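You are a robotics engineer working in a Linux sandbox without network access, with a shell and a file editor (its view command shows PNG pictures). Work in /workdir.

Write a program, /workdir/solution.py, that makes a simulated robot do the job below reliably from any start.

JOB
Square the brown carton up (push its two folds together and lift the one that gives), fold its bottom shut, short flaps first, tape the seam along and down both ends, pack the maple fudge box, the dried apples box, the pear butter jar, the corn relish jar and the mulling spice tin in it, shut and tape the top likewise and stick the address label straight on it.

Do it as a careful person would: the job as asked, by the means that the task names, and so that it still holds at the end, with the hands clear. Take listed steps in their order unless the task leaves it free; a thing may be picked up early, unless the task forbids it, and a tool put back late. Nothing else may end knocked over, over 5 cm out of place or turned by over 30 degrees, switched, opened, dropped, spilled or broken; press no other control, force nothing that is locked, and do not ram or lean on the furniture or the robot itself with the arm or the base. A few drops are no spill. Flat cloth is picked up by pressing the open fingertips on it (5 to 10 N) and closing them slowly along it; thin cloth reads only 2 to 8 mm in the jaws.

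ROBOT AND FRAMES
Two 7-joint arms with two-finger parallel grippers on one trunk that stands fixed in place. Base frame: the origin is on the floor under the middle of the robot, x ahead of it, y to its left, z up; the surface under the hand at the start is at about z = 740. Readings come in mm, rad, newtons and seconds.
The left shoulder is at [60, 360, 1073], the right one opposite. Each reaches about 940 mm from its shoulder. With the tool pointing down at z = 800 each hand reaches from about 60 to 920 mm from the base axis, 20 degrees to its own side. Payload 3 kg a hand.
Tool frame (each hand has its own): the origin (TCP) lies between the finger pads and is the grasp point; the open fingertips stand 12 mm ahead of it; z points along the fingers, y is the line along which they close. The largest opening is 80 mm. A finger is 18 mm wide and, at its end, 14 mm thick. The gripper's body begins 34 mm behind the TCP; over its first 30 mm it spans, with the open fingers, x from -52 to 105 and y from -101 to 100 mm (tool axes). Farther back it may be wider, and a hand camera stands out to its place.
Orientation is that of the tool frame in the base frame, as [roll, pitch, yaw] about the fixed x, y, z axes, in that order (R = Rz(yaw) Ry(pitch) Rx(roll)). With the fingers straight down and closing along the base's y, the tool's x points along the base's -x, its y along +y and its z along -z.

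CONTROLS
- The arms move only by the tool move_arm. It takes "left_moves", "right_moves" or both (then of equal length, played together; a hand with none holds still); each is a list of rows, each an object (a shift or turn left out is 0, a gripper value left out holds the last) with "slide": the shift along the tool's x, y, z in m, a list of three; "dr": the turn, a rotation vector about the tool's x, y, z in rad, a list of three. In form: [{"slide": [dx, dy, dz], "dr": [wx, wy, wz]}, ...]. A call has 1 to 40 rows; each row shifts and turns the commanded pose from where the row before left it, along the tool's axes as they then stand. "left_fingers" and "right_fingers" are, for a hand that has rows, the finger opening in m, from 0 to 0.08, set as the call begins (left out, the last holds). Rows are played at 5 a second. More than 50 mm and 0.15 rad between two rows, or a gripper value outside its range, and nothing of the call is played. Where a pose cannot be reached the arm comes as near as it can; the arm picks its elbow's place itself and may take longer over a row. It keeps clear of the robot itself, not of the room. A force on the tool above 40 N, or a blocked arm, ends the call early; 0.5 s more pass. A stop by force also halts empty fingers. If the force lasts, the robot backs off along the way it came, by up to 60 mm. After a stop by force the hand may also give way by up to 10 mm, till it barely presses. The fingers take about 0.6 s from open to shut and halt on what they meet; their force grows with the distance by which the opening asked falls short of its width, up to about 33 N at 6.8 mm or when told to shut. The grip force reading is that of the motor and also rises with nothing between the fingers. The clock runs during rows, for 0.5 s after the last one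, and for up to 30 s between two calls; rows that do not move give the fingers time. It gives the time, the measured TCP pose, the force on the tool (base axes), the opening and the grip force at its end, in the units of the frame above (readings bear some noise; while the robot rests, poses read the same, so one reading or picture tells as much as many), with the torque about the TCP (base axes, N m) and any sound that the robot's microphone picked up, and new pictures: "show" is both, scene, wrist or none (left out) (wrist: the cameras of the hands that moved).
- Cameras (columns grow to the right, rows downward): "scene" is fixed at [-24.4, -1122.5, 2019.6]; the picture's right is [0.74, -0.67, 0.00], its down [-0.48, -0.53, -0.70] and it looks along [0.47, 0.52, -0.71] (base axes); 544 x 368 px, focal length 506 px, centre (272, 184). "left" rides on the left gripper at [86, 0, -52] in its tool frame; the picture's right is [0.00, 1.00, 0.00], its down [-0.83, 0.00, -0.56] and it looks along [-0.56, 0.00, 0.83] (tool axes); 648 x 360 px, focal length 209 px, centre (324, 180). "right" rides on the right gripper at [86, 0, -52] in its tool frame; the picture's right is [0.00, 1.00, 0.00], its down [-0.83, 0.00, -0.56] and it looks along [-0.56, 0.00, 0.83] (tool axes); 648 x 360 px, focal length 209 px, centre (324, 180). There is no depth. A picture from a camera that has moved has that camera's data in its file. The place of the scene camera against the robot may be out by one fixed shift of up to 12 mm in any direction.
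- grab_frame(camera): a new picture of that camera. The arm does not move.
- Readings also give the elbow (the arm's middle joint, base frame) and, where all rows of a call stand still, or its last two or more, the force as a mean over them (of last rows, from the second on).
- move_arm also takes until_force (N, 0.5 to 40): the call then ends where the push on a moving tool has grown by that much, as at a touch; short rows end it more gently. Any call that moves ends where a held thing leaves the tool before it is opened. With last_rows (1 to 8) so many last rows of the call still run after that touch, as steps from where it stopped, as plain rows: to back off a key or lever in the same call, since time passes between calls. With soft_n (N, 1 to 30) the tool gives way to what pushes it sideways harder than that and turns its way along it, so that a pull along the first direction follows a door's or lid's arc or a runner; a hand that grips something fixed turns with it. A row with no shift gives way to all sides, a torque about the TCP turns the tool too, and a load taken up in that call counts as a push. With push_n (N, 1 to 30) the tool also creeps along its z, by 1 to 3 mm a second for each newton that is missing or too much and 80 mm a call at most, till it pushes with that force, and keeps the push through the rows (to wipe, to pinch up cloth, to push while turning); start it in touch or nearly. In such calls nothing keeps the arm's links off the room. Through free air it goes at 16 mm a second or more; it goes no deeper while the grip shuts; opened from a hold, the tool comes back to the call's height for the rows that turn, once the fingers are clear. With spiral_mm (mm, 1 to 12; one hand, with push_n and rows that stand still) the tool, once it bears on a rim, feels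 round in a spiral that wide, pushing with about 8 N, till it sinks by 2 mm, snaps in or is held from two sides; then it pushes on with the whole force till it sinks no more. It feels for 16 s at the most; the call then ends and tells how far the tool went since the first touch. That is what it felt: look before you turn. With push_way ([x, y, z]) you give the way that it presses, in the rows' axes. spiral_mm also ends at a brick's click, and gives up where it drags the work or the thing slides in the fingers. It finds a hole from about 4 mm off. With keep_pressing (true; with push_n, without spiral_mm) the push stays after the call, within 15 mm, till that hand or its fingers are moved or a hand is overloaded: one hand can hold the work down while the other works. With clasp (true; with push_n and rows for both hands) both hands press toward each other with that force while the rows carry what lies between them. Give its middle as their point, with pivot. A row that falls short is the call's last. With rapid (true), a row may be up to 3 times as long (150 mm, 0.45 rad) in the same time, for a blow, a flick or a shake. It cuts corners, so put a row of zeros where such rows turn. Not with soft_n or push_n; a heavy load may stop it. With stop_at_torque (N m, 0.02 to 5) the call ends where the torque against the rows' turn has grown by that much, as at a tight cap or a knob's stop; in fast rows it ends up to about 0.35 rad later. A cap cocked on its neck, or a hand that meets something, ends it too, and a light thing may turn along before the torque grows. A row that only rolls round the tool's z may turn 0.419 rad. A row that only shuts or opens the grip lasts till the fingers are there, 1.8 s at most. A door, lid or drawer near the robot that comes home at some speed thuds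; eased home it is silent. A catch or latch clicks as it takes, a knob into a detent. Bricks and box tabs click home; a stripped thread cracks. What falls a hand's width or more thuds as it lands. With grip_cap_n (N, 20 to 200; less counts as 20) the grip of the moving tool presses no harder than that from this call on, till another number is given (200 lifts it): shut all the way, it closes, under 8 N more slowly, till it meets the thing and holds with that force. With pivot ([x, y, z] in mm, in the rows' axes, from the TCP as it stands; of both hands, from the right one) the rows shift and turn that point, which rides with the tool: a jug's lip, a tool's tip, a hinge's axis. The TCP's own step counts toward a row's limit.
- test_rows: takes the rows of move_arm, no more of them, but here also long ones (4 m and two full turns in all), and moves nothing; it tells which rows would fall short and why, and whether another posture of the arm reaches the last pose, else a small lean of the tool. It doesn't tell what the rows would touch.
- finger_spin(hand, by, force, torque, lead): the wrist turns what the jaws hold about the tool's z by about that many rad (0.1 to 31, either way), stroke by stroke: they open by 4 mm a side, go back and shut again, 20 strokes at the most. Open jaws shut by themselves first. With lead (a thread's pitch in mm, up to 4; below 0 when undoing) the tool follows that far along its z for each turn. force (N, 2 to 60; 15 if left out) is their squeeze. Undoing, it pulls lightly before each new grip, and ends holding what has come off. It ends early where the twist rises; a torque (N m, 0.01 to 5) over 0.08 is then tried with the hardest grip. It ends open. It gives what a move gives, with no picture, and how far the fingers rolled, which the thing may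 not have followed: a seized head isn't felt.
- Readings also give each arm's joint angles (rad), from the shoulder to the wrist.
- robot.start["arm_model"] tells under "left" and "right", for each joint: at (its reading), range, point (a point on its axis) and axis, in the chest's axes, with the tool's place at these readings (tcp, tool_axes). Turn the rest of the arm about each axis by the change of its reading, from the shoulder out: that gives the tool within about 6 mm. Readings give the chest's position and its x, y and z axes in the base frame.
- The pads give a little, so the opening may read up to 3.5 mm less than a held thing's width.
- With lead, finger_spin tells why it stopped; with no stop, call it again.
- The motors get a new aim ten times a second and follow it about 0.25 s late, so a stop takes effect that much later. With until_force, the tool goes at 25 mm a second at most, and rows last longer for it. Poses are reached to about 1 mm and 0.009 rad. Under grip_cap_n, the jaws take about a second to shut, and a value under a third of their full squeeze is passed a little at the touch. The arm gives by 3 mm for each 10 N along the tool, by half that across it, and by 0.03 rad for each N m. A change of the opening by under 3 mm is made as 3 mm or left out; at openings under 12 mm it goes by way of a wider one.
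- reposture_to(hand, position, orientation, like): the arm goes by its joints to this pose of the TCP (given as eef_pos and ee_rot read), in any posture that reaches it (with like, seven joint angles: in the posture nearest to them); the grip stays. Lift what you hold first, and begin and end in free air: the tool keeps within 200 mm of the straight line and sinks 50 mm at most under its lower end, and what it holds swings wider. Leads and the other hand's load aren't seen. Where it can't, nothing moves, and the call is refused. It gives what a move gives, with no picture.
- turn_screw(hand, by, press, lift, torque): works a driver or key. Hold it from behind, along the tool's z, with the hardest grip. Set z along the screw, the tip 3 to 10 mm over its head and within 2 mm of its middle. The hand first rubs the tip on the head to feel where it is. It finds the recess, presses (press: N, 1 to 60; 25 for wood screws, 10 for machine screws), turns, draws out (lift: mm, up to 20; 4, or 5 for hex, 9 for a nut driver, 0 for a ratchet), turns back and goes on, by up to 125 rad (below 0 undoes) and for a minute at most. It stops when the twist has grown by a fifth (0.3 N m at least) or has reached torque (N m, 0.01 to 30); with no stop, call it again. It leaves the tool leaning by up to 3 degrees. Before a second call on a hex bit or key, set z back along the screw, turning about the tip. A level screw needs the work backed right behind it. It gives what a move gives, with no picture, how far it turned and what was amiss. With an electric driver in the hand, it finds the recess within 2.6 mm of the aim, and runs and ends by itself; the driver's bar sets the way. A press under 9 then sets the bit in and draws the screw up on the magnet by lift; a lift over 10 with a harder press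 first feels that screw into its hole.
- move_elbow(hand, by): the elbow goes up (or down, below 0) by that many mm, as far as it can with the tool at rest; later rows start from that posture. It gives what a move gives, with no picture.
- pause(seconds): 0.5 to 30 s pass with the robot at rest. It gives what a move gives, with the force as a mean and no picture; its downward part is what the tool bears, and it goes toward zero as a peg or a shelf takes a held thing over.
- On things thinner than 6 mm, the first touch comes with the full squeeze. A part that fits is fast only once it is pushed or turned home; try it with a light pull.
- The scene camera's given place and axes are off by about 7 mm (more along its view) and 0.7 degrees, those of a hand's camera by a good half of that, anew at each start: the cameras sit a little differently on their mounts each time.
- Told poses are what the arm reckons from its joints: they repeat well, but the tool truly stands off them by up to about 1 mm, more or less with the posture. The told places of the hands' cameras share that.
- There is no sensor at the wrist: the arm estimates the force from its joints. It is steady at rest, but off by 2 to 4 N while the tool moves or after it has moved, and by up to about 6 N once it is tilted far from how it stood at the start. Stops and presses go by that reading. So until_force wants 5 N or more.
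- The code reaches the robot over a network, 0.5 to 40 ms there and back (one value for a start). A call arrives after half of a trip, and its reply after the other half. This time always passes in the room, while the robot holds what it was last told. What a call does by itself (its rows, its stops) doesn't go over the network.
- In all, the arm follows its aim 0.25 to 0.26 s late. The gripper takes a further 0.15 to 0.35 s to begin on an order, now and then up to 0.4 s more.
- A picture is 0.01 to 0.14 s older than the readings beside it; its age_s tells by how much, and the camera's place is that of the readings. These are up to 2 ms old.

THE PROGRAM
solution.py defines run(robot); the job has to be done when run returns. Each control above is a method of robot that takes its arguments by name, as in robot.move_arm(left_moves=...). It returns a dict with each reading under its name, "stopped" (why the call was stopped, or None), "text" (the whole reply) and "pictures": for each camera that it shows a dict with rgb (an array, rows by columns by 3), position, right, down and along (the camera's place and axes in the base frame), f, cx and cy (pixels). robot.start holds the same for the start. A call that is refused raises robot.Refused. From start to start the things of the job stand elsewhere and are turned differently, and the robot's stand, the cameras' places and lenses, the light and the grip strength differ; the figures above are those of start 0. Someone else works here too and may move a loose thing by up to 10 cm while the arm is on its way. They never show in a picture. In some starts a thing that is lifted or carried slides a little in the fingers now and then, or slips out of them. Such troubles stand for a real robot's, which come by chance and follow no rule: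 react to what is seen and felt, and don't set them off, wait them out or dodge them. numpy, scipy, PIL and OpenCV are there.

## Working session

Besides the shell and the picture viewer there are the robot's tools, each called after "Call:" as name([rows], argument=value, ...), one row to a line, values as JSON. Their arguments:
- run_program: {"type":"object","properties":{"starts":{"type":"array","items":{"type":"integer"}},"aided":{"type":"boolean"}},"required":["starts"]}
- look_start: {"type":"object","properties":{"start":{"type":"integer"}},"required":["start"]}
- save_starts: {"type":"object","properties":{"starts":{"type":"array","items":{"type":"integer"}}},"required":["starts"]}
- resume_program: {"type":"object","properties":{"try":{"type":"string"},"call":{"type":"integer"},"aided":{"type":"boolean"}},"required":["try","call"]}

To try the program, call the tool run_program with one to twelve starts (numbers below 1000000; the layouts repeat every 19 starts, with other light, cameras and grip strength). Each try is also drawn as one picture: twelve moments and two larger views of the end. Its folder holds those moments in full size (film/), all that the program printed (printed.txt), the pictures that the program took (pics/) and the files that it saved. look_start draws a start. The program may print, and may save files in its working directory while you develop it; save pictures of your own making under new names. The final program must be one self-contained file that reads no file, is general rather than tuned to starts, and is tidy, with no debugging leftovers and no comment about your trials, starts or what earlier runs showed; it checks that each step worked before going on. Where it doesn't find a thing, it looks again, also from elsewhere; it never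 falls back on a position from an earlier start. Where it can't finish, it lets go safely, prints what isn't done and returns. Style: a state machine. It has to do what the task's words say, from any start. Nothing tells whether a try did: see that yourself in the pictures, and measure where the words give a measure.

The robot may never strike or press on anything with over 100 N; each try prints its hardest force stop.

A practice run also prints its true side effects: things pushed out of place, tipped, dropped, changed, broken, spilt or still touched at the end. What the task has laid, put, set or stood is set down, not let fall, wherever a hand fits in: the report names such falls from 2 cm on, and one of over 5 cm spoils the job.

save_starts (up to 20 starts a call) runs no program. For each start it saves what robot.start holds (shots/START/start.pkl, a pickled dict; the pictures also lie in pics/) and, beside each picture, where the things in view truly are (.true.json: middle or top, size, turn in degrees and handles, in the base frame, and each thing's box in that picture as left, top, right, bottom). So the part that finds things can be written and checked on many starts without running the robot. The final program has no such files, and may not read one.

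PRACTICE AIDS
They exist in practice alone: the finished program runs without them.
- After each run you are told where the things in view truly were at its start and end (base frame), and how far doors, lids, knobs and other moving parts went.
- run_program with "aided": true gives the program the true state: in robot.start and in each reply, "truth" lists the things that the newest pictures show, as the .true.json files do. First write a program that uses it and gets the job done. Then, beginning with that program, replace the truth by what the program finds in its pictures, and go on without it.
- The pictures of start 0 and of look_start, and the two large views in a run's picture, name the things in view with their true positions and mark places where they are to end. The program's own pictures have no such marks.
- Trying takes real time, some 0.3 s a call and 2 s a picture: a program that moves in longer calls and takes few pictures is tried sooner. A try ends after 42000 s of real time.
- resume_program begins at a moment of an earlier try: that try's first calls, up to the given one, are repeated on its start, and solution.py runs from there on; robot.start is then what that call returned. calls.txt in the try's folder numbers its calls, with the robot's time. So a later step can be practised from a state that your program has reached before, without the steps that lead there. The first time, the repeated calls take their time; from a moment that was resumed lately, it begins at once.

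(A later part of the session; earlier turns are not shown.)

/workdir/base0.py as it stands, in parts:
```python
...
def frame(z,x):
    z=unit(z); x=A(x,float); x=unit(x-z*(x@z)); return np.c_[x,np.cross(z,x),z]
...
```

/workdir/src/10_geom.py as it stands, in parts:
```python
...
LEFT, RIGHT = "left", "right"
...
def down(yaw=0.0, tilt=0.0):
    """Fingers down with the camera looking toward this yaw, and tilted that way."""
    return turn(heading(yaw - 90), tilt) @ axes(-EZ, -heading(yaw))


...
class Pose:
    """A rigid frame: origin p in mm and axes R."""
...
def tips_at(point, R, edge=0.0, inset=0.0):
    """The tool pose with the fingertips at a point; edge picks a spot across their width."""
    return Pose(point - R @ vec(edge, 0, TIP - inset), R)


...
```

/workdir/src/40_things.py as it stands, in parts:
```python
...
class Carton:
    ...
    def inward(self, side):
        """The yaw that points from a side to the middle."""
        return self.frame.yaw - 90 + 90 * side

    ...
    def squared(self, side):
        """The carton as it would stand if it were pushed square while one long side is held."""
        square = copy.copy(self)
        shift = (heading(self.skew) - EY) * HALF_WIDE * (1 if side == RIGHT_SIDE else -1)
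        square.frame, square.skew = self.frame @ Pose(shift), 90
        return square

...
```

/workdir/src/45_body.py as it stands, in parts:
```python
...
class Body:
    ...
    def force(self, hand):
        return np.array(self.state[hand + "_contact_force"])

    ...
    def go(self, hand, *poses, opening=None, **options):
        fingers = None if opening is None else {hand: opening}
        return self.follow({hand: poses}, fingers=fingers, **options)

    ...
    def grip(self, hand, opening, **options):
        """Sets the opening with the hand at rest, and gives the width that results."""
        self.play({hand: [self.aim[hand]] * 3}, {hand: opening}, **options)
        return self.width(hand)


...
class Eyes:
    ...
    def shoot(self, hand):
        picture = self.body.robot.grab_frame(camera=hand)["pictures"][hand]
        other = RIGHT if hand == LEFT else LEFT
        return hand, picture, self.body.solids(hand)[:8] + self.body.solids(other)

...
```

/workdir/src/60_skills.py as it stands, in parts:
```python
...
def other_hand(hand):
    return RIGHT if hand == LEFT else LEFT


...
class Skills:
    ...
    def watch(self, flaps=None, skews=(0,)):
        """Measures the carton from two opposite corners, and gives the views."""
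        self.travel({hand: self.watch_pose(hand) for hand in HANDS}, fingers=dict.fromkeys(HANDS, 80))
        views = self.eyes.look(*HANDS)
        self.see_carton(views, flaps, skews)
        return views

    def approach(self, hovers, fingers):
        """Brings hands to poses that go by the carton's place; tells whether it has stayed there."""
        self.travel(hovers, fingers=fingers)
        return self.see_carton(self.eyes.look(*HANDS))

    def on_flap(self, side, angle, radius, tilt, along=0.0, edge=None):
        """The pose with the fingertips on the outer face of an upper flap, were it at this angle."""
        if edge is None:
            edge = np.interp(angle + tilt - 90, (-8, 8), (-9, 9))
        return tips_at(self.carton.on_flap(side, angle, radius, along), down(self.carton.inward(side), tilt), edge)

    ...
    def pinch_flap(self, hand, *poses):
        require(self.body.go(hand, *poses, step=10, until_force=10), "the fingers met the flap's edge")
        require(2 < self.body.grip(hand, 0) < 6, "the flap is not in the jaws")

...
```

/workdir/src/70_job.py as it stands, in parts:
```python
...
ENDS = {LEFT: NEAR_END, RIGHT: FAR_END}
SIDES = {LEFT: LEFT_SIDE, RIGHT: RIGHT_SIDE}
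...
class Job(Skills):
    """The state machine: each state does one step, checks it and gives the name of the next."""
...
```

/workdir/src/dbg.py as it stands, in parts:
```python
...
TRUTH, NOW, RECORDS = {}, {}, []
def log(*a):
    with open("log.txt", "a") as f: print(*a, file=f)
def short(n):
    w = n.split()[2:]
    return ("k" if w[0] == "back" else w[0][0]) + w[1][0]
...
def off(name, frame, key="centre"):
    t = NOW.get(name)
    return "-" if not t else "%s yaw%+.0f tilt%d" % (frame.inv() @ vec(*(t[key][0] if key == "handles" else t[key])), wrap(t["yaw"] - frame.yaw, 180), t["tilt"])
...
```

```bash
cd /workdir && cat /tmp/o2.py; cat src/dbg.py; cat mk.sh; cat lg.sh; ls runs/096_start43 | grep -v ck_ ; for s in 38 46 9 43; do ls runs/096_start$s | grep bottom_short | sort -t_ -k2 -n | head -2; done
```

```text
import sys; sys.path.insert(0,'/workdir')
exec(open('/workdir/offline.py').read())
T=truth0(13); fr=lambda n:level(*T[n]['centre'][:2],740,T[n]['yaw'])
for x,y,yaw in [(666,-70,125),(680,-70,132),(666,-70,118),(680,-70,125),(636,-70,111),(636,-150,118),(636,-150,111)]:
    print(x,y,yaw)
    r=Fake(); r.limit=8; job=Job(r); r.tag='b'; r.obst={}; r.held={}
    L=job.layout=Layout(job.body,(590,450),fr('address label')@level(0,0,0,90)@Pose((-57,0,0)),level(720,-690,740,10),fr('brown carton'),[])
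    L.first_site=level(x,y,740,yaw); job.carton=Carton(L.first_site,88)
    job.bottom_short(); job.bottom_short()


# ---------------------------------------------------------------- debugging
import io, pickle, base64, zlib, time, traceback
np.set_printoptions(precision=1, suppress=True, linewidth=200)
CHECKPOINT, STOP_AT, HOOK = None, (), None
TRUTH, NOW, RECORDS = {}, {}, []
def log(*a):
    with open("log.txt", "a") as f: print(*a, file=f)
def short(n):
    w = n.split()[2:]
    return ("k" if w[0] == "back" else w[0][0]) + w[1][0]
class Spy:
    def __init__(s, robot, n=0):
        s.robot, s.n, s.start, s.Refused, s.t, s.last = robot, n, robot.start, robot.Refused, 0, ""
    def __getattr__(s, name):
        def call(**k):
            try: r = getattr(s.robot, name)(**k)
            finally: s.n += 1
            s.t = r.get("time_s", s.t)
            if name == "grab_frame":
                if s.last != name: NOW.clear()
                for t in r.get("truth", []): TRUTH[t["name"]] = NOW[t["name"]] = t
                r["pictures"][k["camera"]]["n"] = s.n
            elif name == "test_rows":
                log("  #%d test" % s.n, r["text"][:80].replace("\n", " "))
            else:
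                out = "  #%d t=%.0f" % (s.n, s.t) + (" repose" if name == "reposture_to" else "")
                for h in HANDS:
                    if h + "_moves" in k or k.get("hand") == h:
                        p = np.array(r[h + "_eef_pos"])
                        out += " %s%s e%s F%s w%.1f" % (h[0].upper(), np.round(p).astype(int), p - s.body.aim[h].p, np.array(r[h + "_contact_force"]), r[h + "_width"]) + (" g%.0f" % r[h + "_grasp_force"] if h + "_fingers" in k and r[h + "_grasp_force"] > 5 else "")
                known = ("time_s", "left_", "right_", "chest", "left joints", "right joints", "stops so far")
                log(out, " | ".join(l for l in r["text"].split("\n") if not l.startswith(known))[:260])
            s.last = name
            return r
        return call
class Packer(pickle.Pickler):
    def persistent_id(s, o):
        if isinstance(o, Spy): return "SPY"
        if isinstance(o, type) and o.__name__ in globals() and o.__module__ == Pose.__module__: return o.__name__
def pack_obj(o):
    f = io.BytesIO(); Packer(f).dump(o); return zlib.compress(f.getvalue())
def unpack_obj(b, spy=None):
    u = pickle.Unpickler(io.BytesIO(zlib.decompress(b))); u.persistent_load = lambda k: spy if k == "SPY" else globals()[k]
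    return u.load()
_develop = Eyes.develop
def develop(s, shot):
    v = _develop(s, shot); v.meta = (shot[1].get("n"), shot[0], v.frame, s.gain[shot[0]], np.packbits(v.free)); return v
Eyes.develop = develop
def flaps_now():
    return " ".join(sorted("%s%d" % (short(n), t["now"]) for n, t in NOW.items() if "now" in t and n.startswith("brown carton") and t["now"] != 0))
def off(name, frame, key="centre"):
    t = NOW.get(name)
    return "-" if not t else "%s yaw%+.0f tilt%d" % (frame.inv() @ vec(*(t[key][0] if key == "handles" else t[key])), wrap(t["yaw"] - frame.yaw, 180), t["tilt"])
SCORE = [0]
_fit = fit
def fit(*a, **k):
    r = _fit(*a, **k); SCORE[0] = r[1]; return r
def spy_on(name, tell):
    inner = getattr(Skills, name)
    def outer(s, *a, **k):
        views = next(x for x in a if isinstance(x, list) and isinstance(x[0], View)); t0 = time.process_time()
        rec = dict(kind=name, state=s.state, views=[v.meta for v in views], args=copy.deepcopy([x for x in a if x is not views]), carton=copy.deepcopy(s.carton), flat=s.layout.flat, gun=s.layout.gun, truth=dict(NOW))
        RECORDS.append(rec)
        try:
            r = inner(s, *a, **k); return r
        finally:
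            rec["after"] = copy.deepcopy(s.carton)
            log(" >#%d %s %s sc%.2f %.1fs" % (s.body.robot.n, name, tell(s, *a), SCORE[0], time.process_time() - t0))
    setattr(Skills, name, outer)
spy_on("see_good", lambda s, g, *a: "%s %s %s true %s" % (g.name[:5], g.shape[:4] if g.fallen else "", g.frame.p[:2], off(g.name, g.frame)))
for _n in ("see_lying",): spy_on(_n, lambda s, *a: "%s %.1f op%d true %s %s" % (s.layout.flat.p[:2], s.layout.flat.yaw, s.opened, off("brown carton", s.layout.flat), flaps_now()))
spy_on("see_gun", lambda s, *a: "%s %.1f true %s" % (s.layout.gun.p[:2], s.layout.gun.yaw, off("red tape gun", s.layout.gun, "handles")))
spy_on("see_carton", lambda s, *a: "%s %.1f sk%d %s true %s %s" % (s.carton.frame.p[:2], s.carton.frame.yaw, s.carton.skew, np.array(s.carton.upper, int), off("brown carton", s.carton.frame), flaps_now()))
spy_on("see_label", lambda s, *a: "%s %.1f true %s" % (s.layout.label.p[:2], s.layout.label.yaw, off("address label", s.layout.label)))
def tell_on(cls, name, tell):
    inner = getattr(cls, name)
    def outer(s, *a, **k):
        r = inner(s, *a, **k); log(" >", name, tell(s, r, *a)); return r
    setattr(cls, name, outer)
tell_on(Carton, "tape_shown", lambda s, r, *a: np.array(r) * 100)
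tell_on(Carton, "find_label", lambda s, r, *a: r and "%s %.1f true %s" % (r.p, r.yaw, off("address label", s.frame)))
tell_on(Skills, "roll", lambda s, r, *a: "%s push %.1f %.1f" % (np.array(a[-1]), s.roller_push((1, 0)), s.roller_push((0, -1))))
def run(robot):
    if CHECKPOINT:
        spy = Spy(robot, CHECKPOINT[0]); job = unpack_obj(base64.b64decode(CHECKPOINT[1]), spy)
    else:
        spy = Spy(robot); job = Job(spy)
    spy.body = job.body
    if not hasattr(job.body, 'sounds'): job.body.sounds = collections.Counter()
    if job.carton and not hasattr(job.carton, 'taped'): job.carton.taped = False
    if HOOK: HOOK(job)
    while job.state and job.state not in STOP_AT:
        state = job.state; t0 = time.time()
        log("== %s #%d t=%.0f" % (state, spy.n, spy.t), *[np.degrees(job.body.joints(h)).astype(int) for h in HANDS])
        try: job.step()
        except Exception: print(traceback.format_exc()[-900:]); job.state = None
        if state == "survey" and job.layout:
            L = job.layout; NOW.update(TRUTH)
            log(" > edges", L.front, L.left, "sites", L.flat_site.p[:2], L.pack_site.p[:2], "label", off("address label", L.label), "flat", off("brown carton", L.flat), "gun", off("red tape gun", L.gun, "handles"), *[off(g.name, g.frame)[:12] for g in L.goods])
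        if job.state:
            job.body.state = {k: v for k, v in job.body.state.items() if k not in ("pictures", "truth")}
            open("ck_%d_%s.bin" % (spy.n, job.state), "wb").write(pack_obj(job))
        open("seen.bin", "wb").write(pack_obj(RECORDS))
        log("   (%.0f s)" % (time.time() - t0))
    print("ended #%d t=%.0f" % (spy.n, spy.t))
def _hang(s, views, _f=Skills.see_gun_hanging):
    t0 = time.process_time()
    RECORDS.append(dict(kind="hanging", views=[v.meta for v in views], tool=s.body.pose(RIGHT), truth=dict(NOW), carton=copy.deepcopy(s.carton)))
    r = _f(s, views); t = NOW.get("red tape gun"); G = s.body.pose(RIGHT) @ GUN_GRIP.inv()
    log(" >#%d hanging %s true %s %.1fs" % (s.body.robot.n, r, t and "%s %s in fit %s" % (G.inv() @ vec(*t["handles"][0]), G.inv() @ vec(*t["centre"]), s.held_gun.inv() @ vec(*t["centre"])), time.process_time() - t0))
    RECORDS[-1]["grip"] = s.gun_grip
    return r
Skills.see_gun_hanging = _hang
#!/bin/bash
# mk.sh [stop states, comma separated | -] [checkpoint file | -] [extra file]
cd /workdir; cat src/[0-9]*.py src/dbg.py > solution.py
[ -n "$1" ] && [ "$1" != "-" ] && echo "STOP_AT = '$1'.split(',')" >> solution.py
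if [ -n "$2" ] && [ "$2" != "-" ]; then f=$(ls $2 | head -1); n=$(basename $f | cut -d_ -f2); echo "CHECKPOINT = ($n, '$(base64 -w0 $f)')" >> solution.py; echo "resume $(basename $(dirname $f)) call $n"; fi
[ -n "$3" ] && cat $3 >> solution.py
python3 -c "import ast;ast.parse(open('solution.py').read())"
#!/bin/bash
# lg.sh run from-pattern to-pattern [width]
awk "!f&&/$2/{f=1;print;next} f{print} f&&/$3/{exit}" /workdir/runs/$1*/log.txt | sed 's/ t=[0-9]*//; s/  */ /g; s/\[ /[/g; s/ \]/]/g; s/heard: //; s/(the readings.*//; s/; the commanded.*//' | awk '/^ > roll/{sub(/ > roll/,">");printf "%s",$0;next} {printf "\n%s",$0}' | cut -c1-${4:-150}; echo
calls.txt
film
film.png
log.txt
pics
printed.txt
seen.bin
solution.py
ck_111_bottom_short.bin
ck_127_bottom_short.bin
ck_131_bottom_short.bin
ck_149_bottom_short.bin
ck_87_bottom_short.bin
ck_105_bottom_short.bin
ck_98_bottom_short.bin
ck_114_bottom_short.bin
```

```bash
cd /workdir && cat src/10_geom.py && sed -n 1,322p src/30_vision.py
```

```text
import collections
import contextlib
import copy
import functools
import itertools
import math
import re

import cv2
import numpy as np
from scipy import ndimage, optimize, spatial
from scipy.spatial.transform import Rotation

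LEFT, RIGHT = "left", "right"
HANDS = (LEFT, RIGHT)
EX, EY, EZ = np.eye(3)
TABLE = 740.0
TIP = 12.0


# ---------------------------------------------------------------- geometry

def vec(*values):
    return np.array(values, float)


def unit(v):
    v = np.asarray(v, float)
    return v / np.linalg.norm(v)


def turn(axis, degrees):
    """Rotation matrix about an axis."""
    return Rotation.from_rotvec(unit(axis) * math.radians(degrees)).as_matrix()


def heading(degrees):
    """Level unit vector at this yaw."""
    return vec(math.cos(math.radians(degrees)), math.sin(math.radians(degrees)), 0)


def yaw_of(v):
    return math.degrees(math.atan2(v[1], v[0]))


def wrap(degrees, period=360.0):
    return (degrees + period / 2) % period - period / 2


def axes(z, x=None, y=None):
    """Tool axes from the fingers' direction and a hint for x or y."""
    z = unit(z)
    if x is None:
        x = np.cross(y, z)
    x = np.asarray(x, float)
    x = unit(x - z * (x @ z))
    return np.column_stack([x, np.cross(z, x), z])


def down(yaw=0.0, tilt=0.0):
    """Fingers down with the camera looking toward this yaw, and tilted that way."""
    return turn(heading(yaw - 90), tilt) @ axes(-EZ, -heading(yaw))


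def sin_cos(degrees):
    return math.sin(math.radians(degrees)), math.cos(math.radians(degrees))


class Pose:
    """A rigid frame: origin p in mm and axes R."""

    def __init__(self, p=(0, 0, 0), R=np.eye(3)):
        self.p = np.array(p, float)
        self.R = np.array(R, float)

    def __matmul__(self, other):
        if isinstance(other, Pose):
            return Pose(self.p + self.R @ other.p, self.R @ other.R)
        return np.asarray(other, float) @ self.R.T + self.p

    def inv(self):
        return Pose(-self.R.T @ self.p, self.R.T)

    def at(self, *point):
        return self @ vec(*point)

    def moved(self, shift):
        return Pose(self.p + shift, self.R)

    def ahead(self, mm):
        return self.moved(self.R[:, 2] * mm)

    def raised(self, z):
        return Pose((self.p[0], self.p[1], z), self.R)

    def swung(self, centre, axis, degrees):
        R = turn(axis, degrees)
        return Pose(centre + R @ (self.p - centre), R @ self.R)

    def gap(self, other):
        """Distance in mm and angle in degrees to another pose."""
        angle = Rotation.from_matrix(self.R.T @ other.R).magnitude()
        return float(np.linalg.norm(self.p - other.p)), math.degrees(angle)

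    def toward(self, other, share):
        rotvec = Rotation.from_matrix(self.R.T @ other.R).as_rotvec()
        R = self.R @ Rotation.from_rotvec(rotvec * share).as_matrix()
        return Pose(self.p + (other.p - self.p) * share, R)

    @property
    def yaw(self):
        return yaw_of(self.R[:, 0])


def level(x, y, z, yaw):
    return Pose((x, y, z), turn(EZ, yaw))


def tips_at(point, R, edge=0.0, inset=0.0):
    """The tool pose with the fingertips at a point; edge picks a spot across their width."""
    return Pose(point - R @ vec(edge, 0, TIP - inset), R)


class Chain:
    """Kinematics of one arm, from the model that the robot gives."""

    def __init__(self, model, chest):
        self.rest = np.array(model["at"])
        self.low, self.high = np.array(model["range"]).T
        self.points = chest @ np.array(model["point"])
        self.axes = np.array([unit(chest.R @ a) for a in model["axis"]])
        tool = Rotation.from_matrix(np.array(model["tool_axes"]).T).as_matrix()
        self.tool = chest @ Pose(model["tcp"], tool)

    def forward(self, q):
        """Tool pose, joint points and joint axes at these angles."""
        turns = Rotation.from_rotvec(self.axes * (q - self.rest)[:, None]).as_matrix()
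        R, p = np.eye(3), np.zeros(3)
        points, joint_axes = np.empty((7, 3)), np.empty((7, 3))
        for i in range(7):
            points[i], joint_axes[i] = R @ self.points[i] + p, R @ self.axes[i]
            R = R @ turns[i]
            p = points[i] - R @ self.points[i]
        return Pose(p, R) @ self.tool, points, joint_axes

    def solve(self, goal, q, margin=0.06, rounds=40):
        """Joint angles near q that reach the goal, or None."""
        q = np.array(q, float)
        low, high = self.low + margin, self.high - margin
        high[3], low[3] = self.high[3] - margin, 0.55
        for _ in range(rounds):
            tool, points, joint_axes = self.forward(q)
            twist = Rotation.from_matrix(goal.R @ tool.R.T).as_rotvec()
            error = np.r_[(goal.p - tool.p) / 300, twist]
            if np.abs(error).max() < 2e-3:
                return q
            J = np.vstack([np.cross(joint_axes, tool.p - points).T / 300, joint_axes.T])
            for _ in range(2):
                step = J.T @ np.linalg.solve(J @ J.T + 2e-3 * np.eye(6), error)
                J = J * ~(((q <= low) & (step < 0)) | ((q >= high) & (step > 0)))
            q = np.clip(q + step * min(1, 0.4 / max(np.abs(step).max(), 1e-9)), low, high)
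        return None


# ---------------------------------------------------------------- solids

class Solid:
    """A convex outline, drawn out from low to high along the z of its frame."""

    def __init__(self, frame, outline, low, high):
        count = len(outline)
        self.corners = frame @ np.vstack([np.c_[outline, np.full(count, z)] for z in (low, high)])
        along = np.roll(outline, -1, 0) - outline
        sides = np.c_[along[:, 1], -along[:, 0], np.zeros(count)]
        sides /= np.linalg.norm(sides, axis=1, keepdims=True)
        self.normals = np.vstack([sides, -EZ, EZ]) @ frame.R.T
        self.offsets = (self.corners @ self.normals.T).max(0)
        i = np.arange(count)
        j = (i + 1) % count
        self.ends = np.vstack([np.c_[i, j], np.c_[i, j] + count, np.c_[j, j + count]])
        self.faces = np.vstack([np.c_[i, 0 * i + count], np.c_[i, 0 * i + count + 1], np.c_[i, j]])

    def edges(self, eye, spacing):
        """Points on the edges that show from the eye, and their directions."""
        facing = (self.normals @ eye > self.offsets)[self.faces]
        sharp = (self.normals[self.faces[:, 0]] * self.normals[self.faces[:, 1]]).sum(1) < 0.7
        shown = (facing[:, 0] != facing[:, 1]) | (facing.all(1) & sharp)
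        points, ways = [np.empty((0, 3))], [np.empty((0, 3))]
        for a, b in self.corners[self.ends[shown]]:
            length = np.linalg.norm(b - a)
            if length > 4:
                count = max(1, round(length / spacing))
                points.append(a + np.outer((np.arange(count) + 0.5) / count, b - a))
                ways.append(np.tile((b - a) / length, (count, 1)))
        return np.vstack(points), np.vstack(ways)

    def hides(self, eye, points):
        """Which of the points lie in or behind this solid, seen from the eye."""
        rate = (points - eye) @ self.normals.T
        share = (self.offsets - 0.3 - self.normals @ eye) / np.where(rate == 0, 1e-9, rate)
        enter = np.where(rate < 0, share, 0).max(1)
        leave = np.where(rate >= 0, share, 1).min(1)
        return enter < np.minimum(leave, 1)

    def distance(self, points):
        """How far the points are outside, at least; below zero inside."""
        return (points @ self.normals.T - self.offsets).max(-1)

    def wire(self):
        """Points along all edges."""
        return np.vstack([np.linspace(a, b, 2 + int(np.linalg.norm(b - a) / 10))
                          for a, b in self.corners[self.ends]])


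def block(low, high, frame=Pose()):
    low, high = np.minimum(low, high), np.maximum(low, high)
    outline = [(low[0], low[1]), (high[0], low[1]), (high[0], high[1]), (low[0], high[1])]
    return Solid(frame, np.array(outline, float), low[2], high[2])


def drum(x, y, radius, low, high, frame=Pose()):
    angles = np.linspace(0, 2 * math.pi, 24, endpoint=False)
    return Solid(frame, np.c_[np.cos(angles), np.sin(angles)] * radius + (x, y), low, high)


def clearance(these, those, enough=30.0):
    """The least gap between two lists of solids, counted up to enough."""
    least = enough
    for a, b in itertools.product(these, those):
        apart = np.maximum(a.corners.min(0) - b.corners.max(0), b.corners.min(0) - a.corners.max(0))
        if apart.max() < least:
            least = min(least, a.distance(b.wire).min(), b.distance(a.wire).min())
    return least


def hand_solids(opening, frame=Pose()):
    """The gripper: pads, fingers, body, the box on its back and the camera."""
    half = opening / 2
    parts = [((-10, s * half, -12), (10, s * (half + 15), 12)) for s in (1, -1)]
    parts += [((-11, s * half, -25), (11, s * (half + 21), -12)) for s in (1, -1)]
    parts += [((-11, s * half, -38), (11, s * (half + 28), -25)) for s in (1, -1)]
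    parts += [((-18, -102, -58), (18, 102, -36)), ((-31, -102, -102), (31, 102, -58)),
              ((-52, -15, -82), (-28, 15, -48)), ((75, -16, -106), (112, 16, -52))]
    return [block(low, high, frame) for low, high in parts]


# ---------------------------------------------------------------- pictures

WOOD = vec(205, 155, 95)
WAYS = 12


class View:
    """One picture, with the place of its camera."""

    def __init__(self, picture, mount=Pose(), gain=1.0):
        R = np.column_stack([picture[key] for key in ("right", "down", "along")])
        self.frame = Pose(picture["position"], Rotation.from_matrix(R).as_matrix()) @ mount
        self.f, self.centre = picture["f"], vec(picture["cx"], picture["cy"]) - 0.5
        self.rgb = np.asarray(picture["rgb"], np.float32) * np.float32(gain)
        self.free = np.zeros(self.rgb.shape[:2], np.uint8)
        self.free[2:-2, 2:-2] = 1
        self.maps = {}

    def pixels(self, points):
        local = (points - self.frame.p) @ self.frame.R
        depth = local[..., 2:]
        uv = local[..., :2] / np.maximum(depth, 5) * self.f + self.centre
        return np.where(depth > 5, uv, -1000)

    def rays(self, uv):
        local = np.c_[(uv - self.centre) / self.f, np.ones(len(uv))]
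        return local / np.linalg.norm(local, axis=1, keepdims=True) @ self.frame.R.T

    def cover(self, solids):
        """Takes the pixels that these solids fill out of the picture."""
        for solid in solids:
            uv = self.pixels(solid.wire)
            uv = np.clip(uv[uv[:, 0] != -1000], -5000, 5000)
            if len(uv) > 2:
                hull = cv2.convexHull(uv.astype(np.int32))
                cv2.fillConvexPoly(self.free, hull, 0)
                cv2.polylines(self.free, [hull], True, 0, 7)

    def read(self, image, points):
        """The image's values where a grid of points shows."""
        uv = self.pixels(points).astype(np.float32)
        return cv2.remap(image, uv[..., 0], uv[..., 1], cv2.INTER_LINEAR)

    def tones(self):
        """Brightness, redness and blueness, as logarithms against the wood."""
        if "tones" not in self.maps:
            r, g, b = np.moveaxis(np.log((self.rgb + 20) / (WOOD + 20)), 2, 0)
            self.maps["tones"] = np.dstack([(r + 2 * g + b) / 4, r - g, b - g]).astype(np.float32)
        return self.maps["tones"]

    def edge_maps(self, spread):
        """For each direction, how clearly (0 to 255) an edge runs within spread pixels."""
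        if spread not in self.maps:
            if spread:
                size = np.ones((2 * spread + 1,) * 2, np.uint8)
                maps = [cv2.GaussianBlur(cv2.dilate(m, size), (0, 0), 0.6 * spread)
                        for m in self.edge_maps(0)]
            else:
                steps = np.array([self.steps(math.pi * k / WAYS) for k in range(WAYS)])
                clear = np.maximum(steps - 0.6 * np.roll(steps, WAYS // 2, 0), 0)
                maps = np.tanh(np.log1p(clear / (3 * np.median(steps) + 0.002)) / 2) * self.free * 255
            self.maps[spread] = np.array(maps, np.uint8)
        return self.maps[spread]

    def steps(self, angle):
        x, y = np.meshgrid(np.arange(-6, 7), np.arange(-6, 7))
        along = x * math.cos(angle) + y * math.sin(angle)
        across = y * math.cos(angle) - x * math.sin(angle)
        kernel = across * np.exp(-along ** 2 / 12 - across ** 2 / 1.3)
        change = cv2.filter2D(self.tones(), -1, kernel / (kernel * across).sum())
        return np.sqrt(change ** 2 @ np.float32([1, 2, 2]))


def table_grid(xs, ys, z):
    x, y = np.meshgrid(xs, ys, indexing="ij")
    return np.dstack([x, y, np.full(x.shape, z)]).astype(float)


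# ---------------------------------------------------------------- camera mounts

PAD_MIDDLE = vec(0, 5.2, 1.7)


def find_pads(views, guesses):
    """The middles of the black pads: what stays dark in all of a hand's pictures."""
    brightest = np.max([view.rgb.max(2) for view in views], 0)
    dark = ndimage.binary_opening(brightest < 0.42 * np.median(brightest), iterations=2)
    labels, count = ndimage.label(ndimage.binary_fill_holes(dark))
    blobs = [np.argwhere(labels == i + 1)[:, ::-1] for i in range(count)]
    middles = [blob.mean(0) for blob in blobs if 800 < len(blob) < 2800]
    found = [[m for m in middles if np.linalg.norm(m - guess) < 45] for guess in guesses]
    return np.vstack(found) if all(len(near) == 1 for near in found) else None


def table_features(view):
    """Corner features of the table top, rectified so that they match between views."""
    grid = table_grid(np.arange(450, 1150), np.arange(-850, 450), TABLE + 15)
    grey = view.read(np.clip(view.rgb.mean(2), 0, 255), grid).astype(np.uint8)
    free = view.read(cv2.erode(view.free, np.ones((9, 9), np.uint8)), grid)
    keys, codes = cv2.SIFT_create(2500, contrastThreshold=0.015).detectAndCompute(grey, free)
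    spots = np.array([(450 + key.pt[1], key.pt[0] - 850, TABLE + 15) for key in keys])
    return spots.reshape(-1, 3), codes


def matched_rays(views):
    """For each two views, their indices and the rays (camera axes) to features in both."""
    features = [table_features(view) for view in views]
    for i, j in itertools.combinations(range(len(views)), 2):
        (a, a_codes), (b, b_codes) = features[i], features[j]
        if min(len(a), len(b)) < 10:
            continue
        near = (spatial.distance.cdist(a, b) < 60).astype(np.uint8)
        matches = [m[0] for m in cv2.BFMatcher().knnMatch(a_codes, b_codes, 2, mask=near)
                   if len(m) == 2 and m[0].distance < min(260, 0.7 * m[1].distance)]
        if matches:
            spots = a[[m.queryIdx for m in matches]], b[[m.trainIdx for m in matches]]
            yield [(k, views[k].rays(views[k].pixels(p)) @ views[k].frame.R)
                   for k, p in zip((i, j), spots)]


def find_mounts(shots):
    """How the hands' cameras truly sit against their told places, or None.

    shots holds (hand, view, tool pose, opening). The pads fix where a camera is,
    features seen from two places fix how it is turned.
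    """
    views = [shot[1] for shot in shots]
    pads = {}
    for hand in HANDS:
        own = [shot for shot in shots if shot[0] == hand]
        _, view, tool, opening = own[0]
        places = tool @ ((PAD_MIDDLE + (0, opening / 2, 0)) * np.array([(1, -1, 1), (1, 1, 1)]))
        seen = find_pads([shot[1] for shot in own], view.pixels(places))
        if seen is None:
            return None
        pads[hand] = view, places, seen
    pairs = list(matched_rays(views))

    def mounts_of(x):
        return {hand: Pose(v[:3], Rotation.from_rotvec(np.radians(v[3:])).as_matrix())
                for hand, v in zip(HANDS, x.reshape(2, 6))}

    def misfit(x):
        mounts = mounts_of(x)
        frames = [view.frame @ mounts[hand] for hand, view, _, _ in shots]
        parts = [x / np.tile([10, 10, 10, 0.3, 0.3, 0.3], 2)]
        for hand, (view, places, seen) in pads.items():
            local = (view.frame @ mounts[hand]).inv() @ places
            parts.append(4 * (local[:, :2] / local[:, 2:] * view.f + view.centre - seen).ravel())
        for (i, a_rays), (j, b_rays) in pairs:
            normal = np.cross(a_rays @ frames[i].R.T, b_rays @ frames[j].R.T)
            gap = normal @ (frames[j].p - frames[i].p) / np.linalg.norm(normal, axis=1)
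            parts.append(np.sign(gap) * np.sqrt(0.3 * np.log1p((gap / tolerance) ** 2)))
        return np.concatenate(parts)

    x = np.zeros(12)
    for tolerance in (20, 3, 1):
        x = optimize.least_squares(misfit, x).x
    return mounts_of(x)


# ---------------------------------------------------------------- fitting shapes

def outline(solids, frame, view, spacing, screens=()):
    """The visible edge points of a shape, in its own frame, and their ways in the picture."""
    eye = frame.inv() @ view.frame.p
    points, ways = map(np.vstack, zip(*(solid.edges(eye, spacing) for solid in solids)))
    shown = np.ones(len(points), bool)
    for solid in (*solids, *screens):
        shown &= ~solid.hides(eye, points)
    points, ways = points[shown], ways[shown]
    run = view.pixels(frame @ (points + ways)) - view.pixels(frame @ points)
    return points, np.round(np.arctan2(run[:, 1], run[:, 0]) * WAYS / math.pi).astype(int) % WAYS


def support(view, points, ways, spread):
    """Edge strength at rows of points, and which of them are in sight."""
    maps = view.edge_maps(spread)
    height, width = view.free.shape
    uv = np.clip(view.pixels(points), 0, (width - 1, height - 1)).astype(np.float32)
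    u, v = uv[..., 0], uv[..., 1]
    strength = cv2.remap(maps.reshape(-1, width), u, v + np.float32(ways * height), cv2.INTER_LINEAR)
    sight = cv2.remap(view.free, u, v, cv2.INTER_NEAREST)
    return strength * sight / np.float32(255), sight


def edge_score(solids, frame, views, spacing=6.0, screens=(), spread=0):
    """Mean edge strength on the shape's outline, and the length of it that is in sight."""
    total = count = 0.0
    for view in views:
        points, ways = outline(solids, frame, view, spacing, screens)
        if len(points):
            strength, sight = support(view, (frame @ points)[None], ways, spread)
            total, count = total + strength.sum(), count + sight.sum()
    return total / max(count, 1), count * spacing


def best_places(solids, frame, views, reach, step, turns, spread, spacing, keep=1):
    """The level places within reach of a frame where the shape's edges show best."""
    offsets = np.arange(-reach, reach + step / 2, step)
    shifts = table_grid(offsets, offsets, 0).reshape(-1, 1, 3)
    scores = np.zeros((len(turns), len(shifts)))
    for row, degrees in zip(scores, turns):
        turned = frame.swung(frame.p, EZ, degrees)
        count = np.full(len(shifts), 10.0)
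        for view in views:
            points, ways = outline(solids, turned, view, spacing)
            if len(points):
                strength, sight = support(view, turned @ points + shifts, ways, spread)
                row += strength.sum(1)
                count += sight.sum(1)
        row /= np.maximum(count, 0.85 * count[len(shifts) // 2])
    cube = scores.reshape(len(turns), len(offsets), len(offsets))
    peaks = np.flatnonzero(cube == ndimage.maximum_filter(cube, 3))
    peaks = peaks[np.argsort(-scores.flat[peaks])][:keep]
    return [frame.swung(frame.p, EZ, turns[k // len(shifts)]).moved(shifts[k % len(shifts), 0])
            for k in peaks]


def fit(solids, frame, views, reach, swing, spacing=6.0, keep=4):
    """Searches reach mm and swing degrees round a frame; gives the best frame and its score."""
    radius = max(np.linalg.norm(solid.corners[:, :2], axis=1).max() for solid in solids)
    per_mm = math.degrees(1 / radius)

    def turns(span, step):
        return np.arange(-math.ceil(span / step), math.ceil(span / step) + 1) * step

    step = 3.0 if reach < 50 else 5.0
    results = []
    for place in best_places(solids, frame, views, math.ceil(reach / step) * step, step,
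                             turns(swing, 1.5 * step * per_mm), 2, 2 * spacing, keep):
        for fine, spread in ((1.25, 1), (0.4, 0)):
            span = min(swing, 4 * fine * per_mm)
            place, = best_places(solids, place, views, 4 * fine, fine,
                                 turns(span, 1.34 * fine * per_mm), spread, spacing)
        results.append((place, edge_score(solids, place, views, spacing)[0]))
    return max(results, key=lambda result: result[1])
```

```bash
cd /workdir && for s in 38 46 9 43; do echo "--- $s"; awk '/^== bottom_short/{f=1} /^== turn/{exit} f&&/see_carton/' runs/096_start$s/log.txt | sed 's/  */ /g' | cut -c1-150 | head -5; done; echo; for r in runs/09[0-4]_start*; do awk '/^== bottom_short/{f=1} /^== turn/{exit} f&&/see_carton/' $r/log.txt | sed 's/  */ /g' | awk -v r=$r 'NR==1{print r} NR%2==1{print}' | cut -c1-150; done | head -50
```

```text
--- 38
 >#114 see_carton [641.4 -82.2] 116.2 sk86 [0 1 0 2] true [ 5.6 76.8 131. ] yaw-0 tilt90 fb1 kw93 lw86 rw86 sc0.39 5.3s
 >#117 see_carton [641.9 -83.8] 117.1 sk86 [0 1 0 2] true [ 8.5 76.4 131. ] yaw-1 tilt90 fb1 ft0 kw93 lw86 rw86 sc0.48 2.4s
 >#130 see_carton [639.1 -70.4] 117.7 sk90 [ 0 2 0 -4] true [ 0.6 77.7 131. ] yaw-1 tilt90 fb-1 kw89 lw90 rb1 rw90 sc0.39 4.8s
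 >#133 see_carton [639.6 -71.3] 117.9 sk90 [ 0 2 0 -4] true [ 1.9 77.8 131. ] yaw-1 tilt90 fb-1 ft0 kw89 lw90 rb1 rw90 sc0.50 2.4s
 >#148 see_carton [640.4 -68.4] 117.3 sk91 [0 1 0 1] true [ 0.1 78. 131. ] yaw-0 tilt90 fb0 kw89 lw90 rb1 rw90 sc0.39 5.1s
--- 46
 >#134 see_carton [641.9 -84.8] 115.7 sk87 [ 0 -1 0 1] true [ 4.5 76.5 131. ] yaw+0 tilt90 fb1 kw93 lw86 rw86 sc0.43 5.3s
 >#137 see_carton [642.8 -83.6] 115.7 sk87 [ 0 -1 0 1] true [ 3.7 77.8 131. ] yaw+0 tilt90 fb1 kw93 lw86 rw86 sc0.50 2.5s
 >#152 see_carton [639.5 -76.5] 116.3 sk90 [ 0 5 0 -4] true [ 0.3 76.3 131. ] yaw-0 tilt90 fb0 kw89 lw90 rb6 rw90 sc0.42 5.2s
 >#155 see_carton [640. -74.9] 116.3 sk90 [ 0 5 0 -4] true [ -1. 77.4 131. ] yaw-0 tilt90 fb0 ft0 kw89 lw90 rb6 rw90 sc0.50 2.6s
 >#170 see_carton [638.8 -72.3] 116.0 sk91 [ 0 8 0 -4] true [ -1.1 77. 131. ] yaw+0 tilt90 fb-1 kw89 lw90 rb10 rw90 sc0.41 5.4s
--- 9
 >#90 see_carton [645.2 -90.5] 116.2 sk87 [0 0 0 2] true [ 4.1 75.1 131. ] yaw-0 tilt90 fb1 kw93 lw86 rw86 sc0.37 5.4s
 >#93 see_carton [647.3 -91.3] 116.7 sk87 [0 0 0 2] true [ 6.5 76.6 131. ] yaw-1 tilt90 fb1 kw93 lw86 rw86 sc0.48 2.4s
 >#108 see_carton [647.2 -82.9] 117.0 sk90 [0 0 0 1] true [ -0.7 75.8 131. ] yaw-1 tilt90 fb0 kw89 lw90 rb1 rw90 sc0.39 4.8s
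 >#111 see_carton [647.2 -84.8] 117.5 sk90 [0 0 0 1] true [ 1.7 74.9 131. ] yaw-2 tilt90 fb0 ft1 kw89 lw90 rb1 rw90 sc0.50 2.4s
 >#126 see_carton [649.3 -82.1] 117.7 sk90 [0 0 0 2] true [ -0.5 76.3 131. ] yaw-1 tilt90 fb0 kw89 lw90 rb1 rw90 sc0.39 5.2s
--- 43
 >#101 see_carton [643.9 -81.6] 116.2 sk87 [ 0 -3 0 0] true [ 3.1 77.5 131. ] yaw-0 tilt90 fb0 kw93 lw87 rw87 sc0.49 5.3s
 >#104 see_carton [643.9 -81.2] 115.7 sk87 [ 0 -3 0 0] true [ 2.1 77.7 131. ] yaw+0 tilt90 fb0 ft0 kw93 lw87 rw87 sc0.58 2.6s
 >#117 see_carton [643.1 -73. ] 116.3 sk90 [ 0 4 0 -1] true [ -0.3 76.1 131. ] yaw-0 tilt90 fb0 kw89 lw90 rb5 rw90 sc0.48 5.0s
 >#120 see_carton [642.4 -72.5] 117.5 sk90 [ 0 4 0 -1] true [ 0.6 75.7 131. ] yaw-2 tilt90 fb0 ft0 kw89 lw90 rb5 rw90 sc0.50 2.5s
 >#135 see_carton [638.9 -61.8] 117.7 sk96 [0 7 0 0] true [ -9.8 78.5 131. ] yaw+0 tilt90 fb0 kw83 lw96 rb8 rw96 sc0.47 5.2s

runs/090_start42
 >#109 see_carton [643.9 -80.8] 122.7 sk87 [ 0 -7 0 2] true [ 3.9 77. 131. ] yaw+0 tilt90 fb0 kw93 lw86 rw86 sc0.39 6.1s
 >#122 see_carton [639.8 -73.3] 124.5 sk90 [ 0 10 0 1] true [ -0.4 76.5 131. ] yaw-1 tilt90 fb0 kw89 lw90 rb13 rw90 sc0.43 6.0s
 >#135 see_carton [640.6 -72.9] 124.9 sk90 [ 0 55 0 2] true [ 0.6 76. 131. ] yaw+0 tilt90 fb0 ft0 kw90 lw89 rb56 rw89 sc0.42 5.9s
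 >#148 see_carton [641. -73.] 124.7 sk90 [ 0 55 0 54] true [ 1.1 77.1 131. ] yaw+0 tilt90 fb0 ft0 kb0 kw90 lb56 lw89 rb56 rw89 sc0.42 6.0s
runs/091_start42
 >#109 see_carton [647.2 -83.7] 122.7 sk87 [ 0 -2 0 2] true [ 4.1 77.2 131. ] yaw+0 tilt90 fb0 kw93 lw86 rw86 sc0.43 6.4s
 >#125 see_carton [644.4 -78.7] 122.7 sk91 [0 3 0 1] true [ -0.8 77. 131. ] yaw+0 tilt90 fb0 kt1 kw89 lw90 rb7 rw90 sc0.43 6.0s
 >#139 see_carton [639.6 -71.9] 123.8 sk95 [ 0 13 0 1] true [ -6.2 77.1 131. ] yaw+0 tilt90 fb0 kt1 kw85 lw94 rb15 rw94 sc0.38 5.6s
 >#153 see_carton [641.3 -70.6] 124.9 sk93 [ 0 17 0 1] true [ -4.4 76.6 131. ] yaw+0 tilt90 fb0 kt1 kw86 lw93 rb19 rw93 sc0.42 5.8s
 >#169 see_carton [645.2 -74.2] 124.4 sk89 [ 0 55 0 2] true [ 1. 77.2 131. ] yaw-0 tilt90 fb0 ft0 kw91 lw88 rb56 rw88 sc0.41 6.0s
 >#183 see_carton [650.5 -79.6] 124.8 sk92 [ 0 54 0 34] true [ -3.1 77. 131. ] yaw+0 tilt90 fb-1 ft0 kb0 kw88 lb22 lw91 rb56 rw91 sc0.38 5.3s
 >#199 see_carton [648.8 -78. ] 125.7 sk89 [ 0 55 0 54] true [ 1.5 77.5 131. ] yaw+0 tilt90 fb-1 ft0 kb0 kw91 lb56 lw88 rb56 rw88 sc0.41 5.5s
runs/091_start48
 >#133 see_carton [635.1 -71.8] 122.9 sk74 [ 0 14 0 20] true [ 21. 73.5 131. ] yaw+0 tilt90 fb0 kw154 lw25 rw25 sc0.28 6.0s
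 >#139 see_carton [633.5 -64. ] 123.9 sk80 [ 0 11 0 -5] true [ 15. 76.1 131. ] yaw-1 tilt90 fb0 ft0 kw154 lw25 rw25 sc0.29 6.1s
 >#145 see_carton [ 616. -189.8] 123.5 sk67 [ 0 2 0 10] true [109.8 -7.9 131. ] yaw-1 tilt90 fb0 kw154 lw25 rw25 sc0.26 5.5s
 >#153 see_carton [637.3 -76. ] 123.2 sk70 [ 0 0 0 73] true [ 26.1 72.9 131. ] yaw-0 tilt90 fb0 kw154 lw25 rw25 sc0.28 5.6s
 >#159 see_carton [635.7 -71.6] 123.5 sk74 [ 0 2 0 73] true [ 22. 73.8 131. ] yaw-0 tilt90 fb0 ft0 kw154 lw25 rw25 sc0.29 5.6s
 >#165 see_carton [512.5 101.1] 129.4 sk70 [ 0 -3 0 70] true [-182.1 85.7 131. ] yaw-6 tilt90 fb0 kt1 kw154 lw25 rw25 sc0.29 5.7s
 >#183 see_carton [512.5 101.1] 129.4 sk70 [ 0 -3 0 70] true [-182.1 85.7 131. ] yaw-6 tilt90 fb0 kw154 lw25 rw25 sc0.21 8.6s
 >#209 see_carton [512.5 101.1] 129.4 sk70 [ 0 -3 0 70] true [-182.1 85.7 131. ] yaw-6 tilt90 fb0 kw154 lw25 rw25 sc0.22 8.6s
 >#235 see_carton [512.5 101.1] 129.4 sk70 [ 0 -3 0 70] true [-182.1 85.7 131. ] yaw-6 tilt90 fb0 lw25 rw25 sc0.21 8.3s
runs/091_start51
 >#101 see_carton [672.6 -83. ] 123.2 sk87 [ 0 -1 0 1] true [ 2.5 76.8 131. ] yaw-0 tilt90 fb0 kw93 lw86 rw86 sc0.45 6.2s
 >#117 see_carton [663.4 -74.4] 123.8 sk96 [ 0 9 0 -1] true [ -7. 75. 131.] yaw+0 tilt90 fb0 kw83 lw96 rb9 rw96 sc0.44 6.1s
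 >#131 see_carton [667.7 -76.2] 124.0 sk90 [ 0 16 0 0] true [ -2.1 77. 131. ] yaw-0 tilt90 fb0 kw89 lw90 rb16 rw90 sc0.46 5.7s
 >#147 see_carton [667.6 -77.9] 124.2 sk89 [ 0 55 0 1] true [ -0.4 76.1 131. ] yaw-0 tilt90 kw90 lw89 rb55 rw89 sc0.44 5.9s
 >#161 see_carton [671.6 -86.4] 123.7 sk93 [ 0 55 0 22] true [ -3.5 75.1 131. ] yaw+0 tilt90 fb-1 kb0 kw87 lb21 lw92 rb55 rw92 sc0.42 5.6s
 >#175 see_carton [671.4 -87.4] 124.2 sk90 [ 0 54 0 25] true [ -0.7 74.7 131. ] yaw-0 tilt90 fb-1 kb0 kw89 lb22 lw90 rb55 rw90 sc0.44 5.8s
 >#191 see_carton [670.1 -88.3] 123.9 sk90 [ 0 55 0 55] true [ 0.1 74.8 131. ] yaw+0 tilt90 fb-1 kb0 kw90 lb55 lw89 rb55 rw89 sc0.44 5.5s
runs/092_start38
 >#116 see_carton [644.7 -84.2] 123.2 sk87 [0 0 0 1] true [ 5.4 77.3 131. ] yaw-0 tilt90 fb1 kw93 lw86 rw86 sc0.40 6.4s
 >#130 see_carton [637.5 -70.8] 124.5 sk94 [ 0 12 0 -4] true [ -5.4 77.2 131. ] yaw-1 tilt90 fb0 kw85 lw94 rb13 rw94 sc0.41 5.8s
 >#144 see_carton [636.5 -68. ] 125.7 sk95 [ 0 17 0 -7] true [ -5.2 76.9 131. ] yaw+0 tilt90 fb0 kw85 lw94 rb19 rw94 sc0.35 6.0s
 >#158 see_carton [637.2 -65.2] 127.1 sk93 [ 0 18 0 -5] true [ -4.1 77.2 131. ] yaw-0 tilt90 fb0 kw86 lw93 rb19 rw93 sc0.38 5.9s
 >#172 see_carton [636.7 -63.4] 128.1 sk93 [ 0 21 0 -4] true [ -3.6 77.4 131. ] yaw-0 tilt90 kw86 lw93 rb22 rw93 sc0.39 6.0s
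 >#186 see_carton [636.2 -60.2] 129.1 sk94 [ 0 21 0 -4] true [ -4.1 77.1 131. ] yaw-0 tilt90 fb0 kw86 lw93 rb23 rw93 sc0.39 6.0s
 >#200 see_carton [635.6 -58.5] 130.3 sk93 [ 0 21 0 -4] true [ -3.5 77.1 131. ] yaw-0 tilt90 fb0 kw87 lw92 rb23 rw92 sc0.38 6.2s
 >#214 see_carton [635.6 -57.2] 130.9 sk93 [ 0 21 0 -4] true [ -3.5 76.6 131. ] yaw+0 tilt90 fb0 kw86 lw93 rb24 rw93 sc0.37 6.2s
 >#228 see_carton [636.2 -55. ] 132.1 sk93 [ 0 21 0 1] true [ -3.1 77.1 131. ] yaw-0 tilt90 fb0 kw87 lw92 rb24 rw92 sc0.37 6.0s
 >#248 see_carton [636.7 -55.2] 132.6 sk93 [ 0 21 0 1] true [ -1.1 75.3 131. ] yaw+0 tilt90 fb0 kw90 lw89 rb24 rw89 sc0.40 8.2s
 >#254 see_carton [638.5 -54.7] 133.6 sk89 [91 22 90 2] true [ 1. 77. 131.] yaw-1 tilt90 fb0 kw90 lw89 rb24 rw89 sc0.39 5.8s
 >#271 see_carton [642.8 -52.1] 133.3 sk89 [ 4 22 89 1] true [ 1.3 76.9 131. ] yaw-0 tilt90 fb0 kb0 kw90 lw89 rb24 rw89 sc0.44 3.4s
 >#277 see_carton [643.6 -53.8] 133.8 sk89 [ 4 22 89 2] true [ 3.7 76.3 131. ] yaw-1 tilt90 fb0 ft0 kb0 kw90 lw89 rb24 rw89 sc0.50 2.6s
 >#297 see_carton [646.5 -50.8] 133.8 sk89 [88 21 88 2] true [ 4.3 76.9 131. ] yaw+0 tilt90 fb0 kb0 kw92 lw87 rb24 rw87 sc0.42 3.6s
 >#314 see_carton [651.4 -46.5] 132.1 sk86 [88 22 88 2] true [ 5.2 76.6 131. ] yaw-0 tilt90 fb0 kb0 kw92 lw87 rb24 rw87 sc0.40 8.5s
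 >#320 see_carton [651.2 -46.4] 131.7 sk87 [91 22 91 -4] true [ 4.5 76.6 131. ] yaw+0 tilt90 fb0 kb0 kw92 lw87 rb24 rw87 sc0.43 6.3s
 >#337 see_carton [655.3 -43. ] 130.8 sk87 [91 22 90 -5] true [ 5.2 76.4 131. ] yaw+0 tilt90 fb0 kb0 kw93 lw86 rb24 rw86 sc0.45 3.8s
runs/092_start39
```

```bash
cd /workdir && cat > /tmp/h1.py <<'EOF'
OFFSET, OPENING = 46, 0
def probe(self):
    carton, body = self.carton, self.body
    self.watch(dict.fromkeys(ENDS.values(), (-10, 90)), range(-4, 5))
    for hand in (RIGHT, LEFT):
        holder, end, side, sign = other_hand(hand), ENDS[hand], SIDES[hand], 1 if hand == RIGHT else -1
        def pinch(radius):
            point = carton.squared(side).on_flap(side, carton.upper[side], radius, 35 * sign, face=0)
            return Pose(point, down(carton.inward(side) - 90))
        def pushing(model, angle, radius):
            tilt = np.interp(radius, (46, 52, 66, 125), (70, 55, 50, 20))
            point = model.on_flap(end, angle, radius) + model.frame.R[:, 1] * OFFSET * sign
            return tips_at(point, down(model.inward(end), tilt), np.interp(angle + tilt - 90, (-8, 8), (-9, 9)))
        def tell(tag):
            self.eyes.shoot(hand); self.eyes.shoot(holder)
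            t = NOW.get("brown carton")
            log(" >", tag, " ".join(sorted("%s%.1f" % (short(n), t["now"]) for n, t in NOW.items() if "now" in t and n.startswith("brown carton"))), off("brown carton", carton.squared(side).frame), "Fp", carton.frame.R.T @ body.force(hand), "Fh", carton.frame.R.T @ body.force(holder))
        hover = pushing(carton, -28, 125)
        self.approach({holder: pinch(110), hand: hover}, {holder: 40, hand: OPENING})
        tell("before")
        self.pinch_flap(holder, pinch(110), pinch(60))
        tell("pinched")
        body.go(hand, hover, pushing(carton, -35, 66), step=20)
        square = carton.squared(side)
        for key in ((-12, 52), (0, 52), (7, 52), (14, 51), (22, 50), (40, 46), (60, 42), (75, 39), (92, 37)):
            body.go(hand, pushing(square, *key), step=5)
            tell(str(key))
            if np.linalg.norm(body.force(hand)) > 18: break
        body.go(hand, pushing(square, 40, 45), pushing(square, -25, 72), pushing(square, -26, 140), step=20)
        carton.frame, carton.skew, carton.upper[end] = square.frame, 87, 55
        body.grip(holder, 40)
        self.watch(dict.fromkeys(ENDS.values(), (-10, 90)), range(-4, 5))
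    return None
Job.bottom_short = probe
EOF
./mk.sh - 'runs/096_start43/ck_98_bottom_short.bin' /tmp/h1.py
```

```text
resume 096_start43 call 98
```

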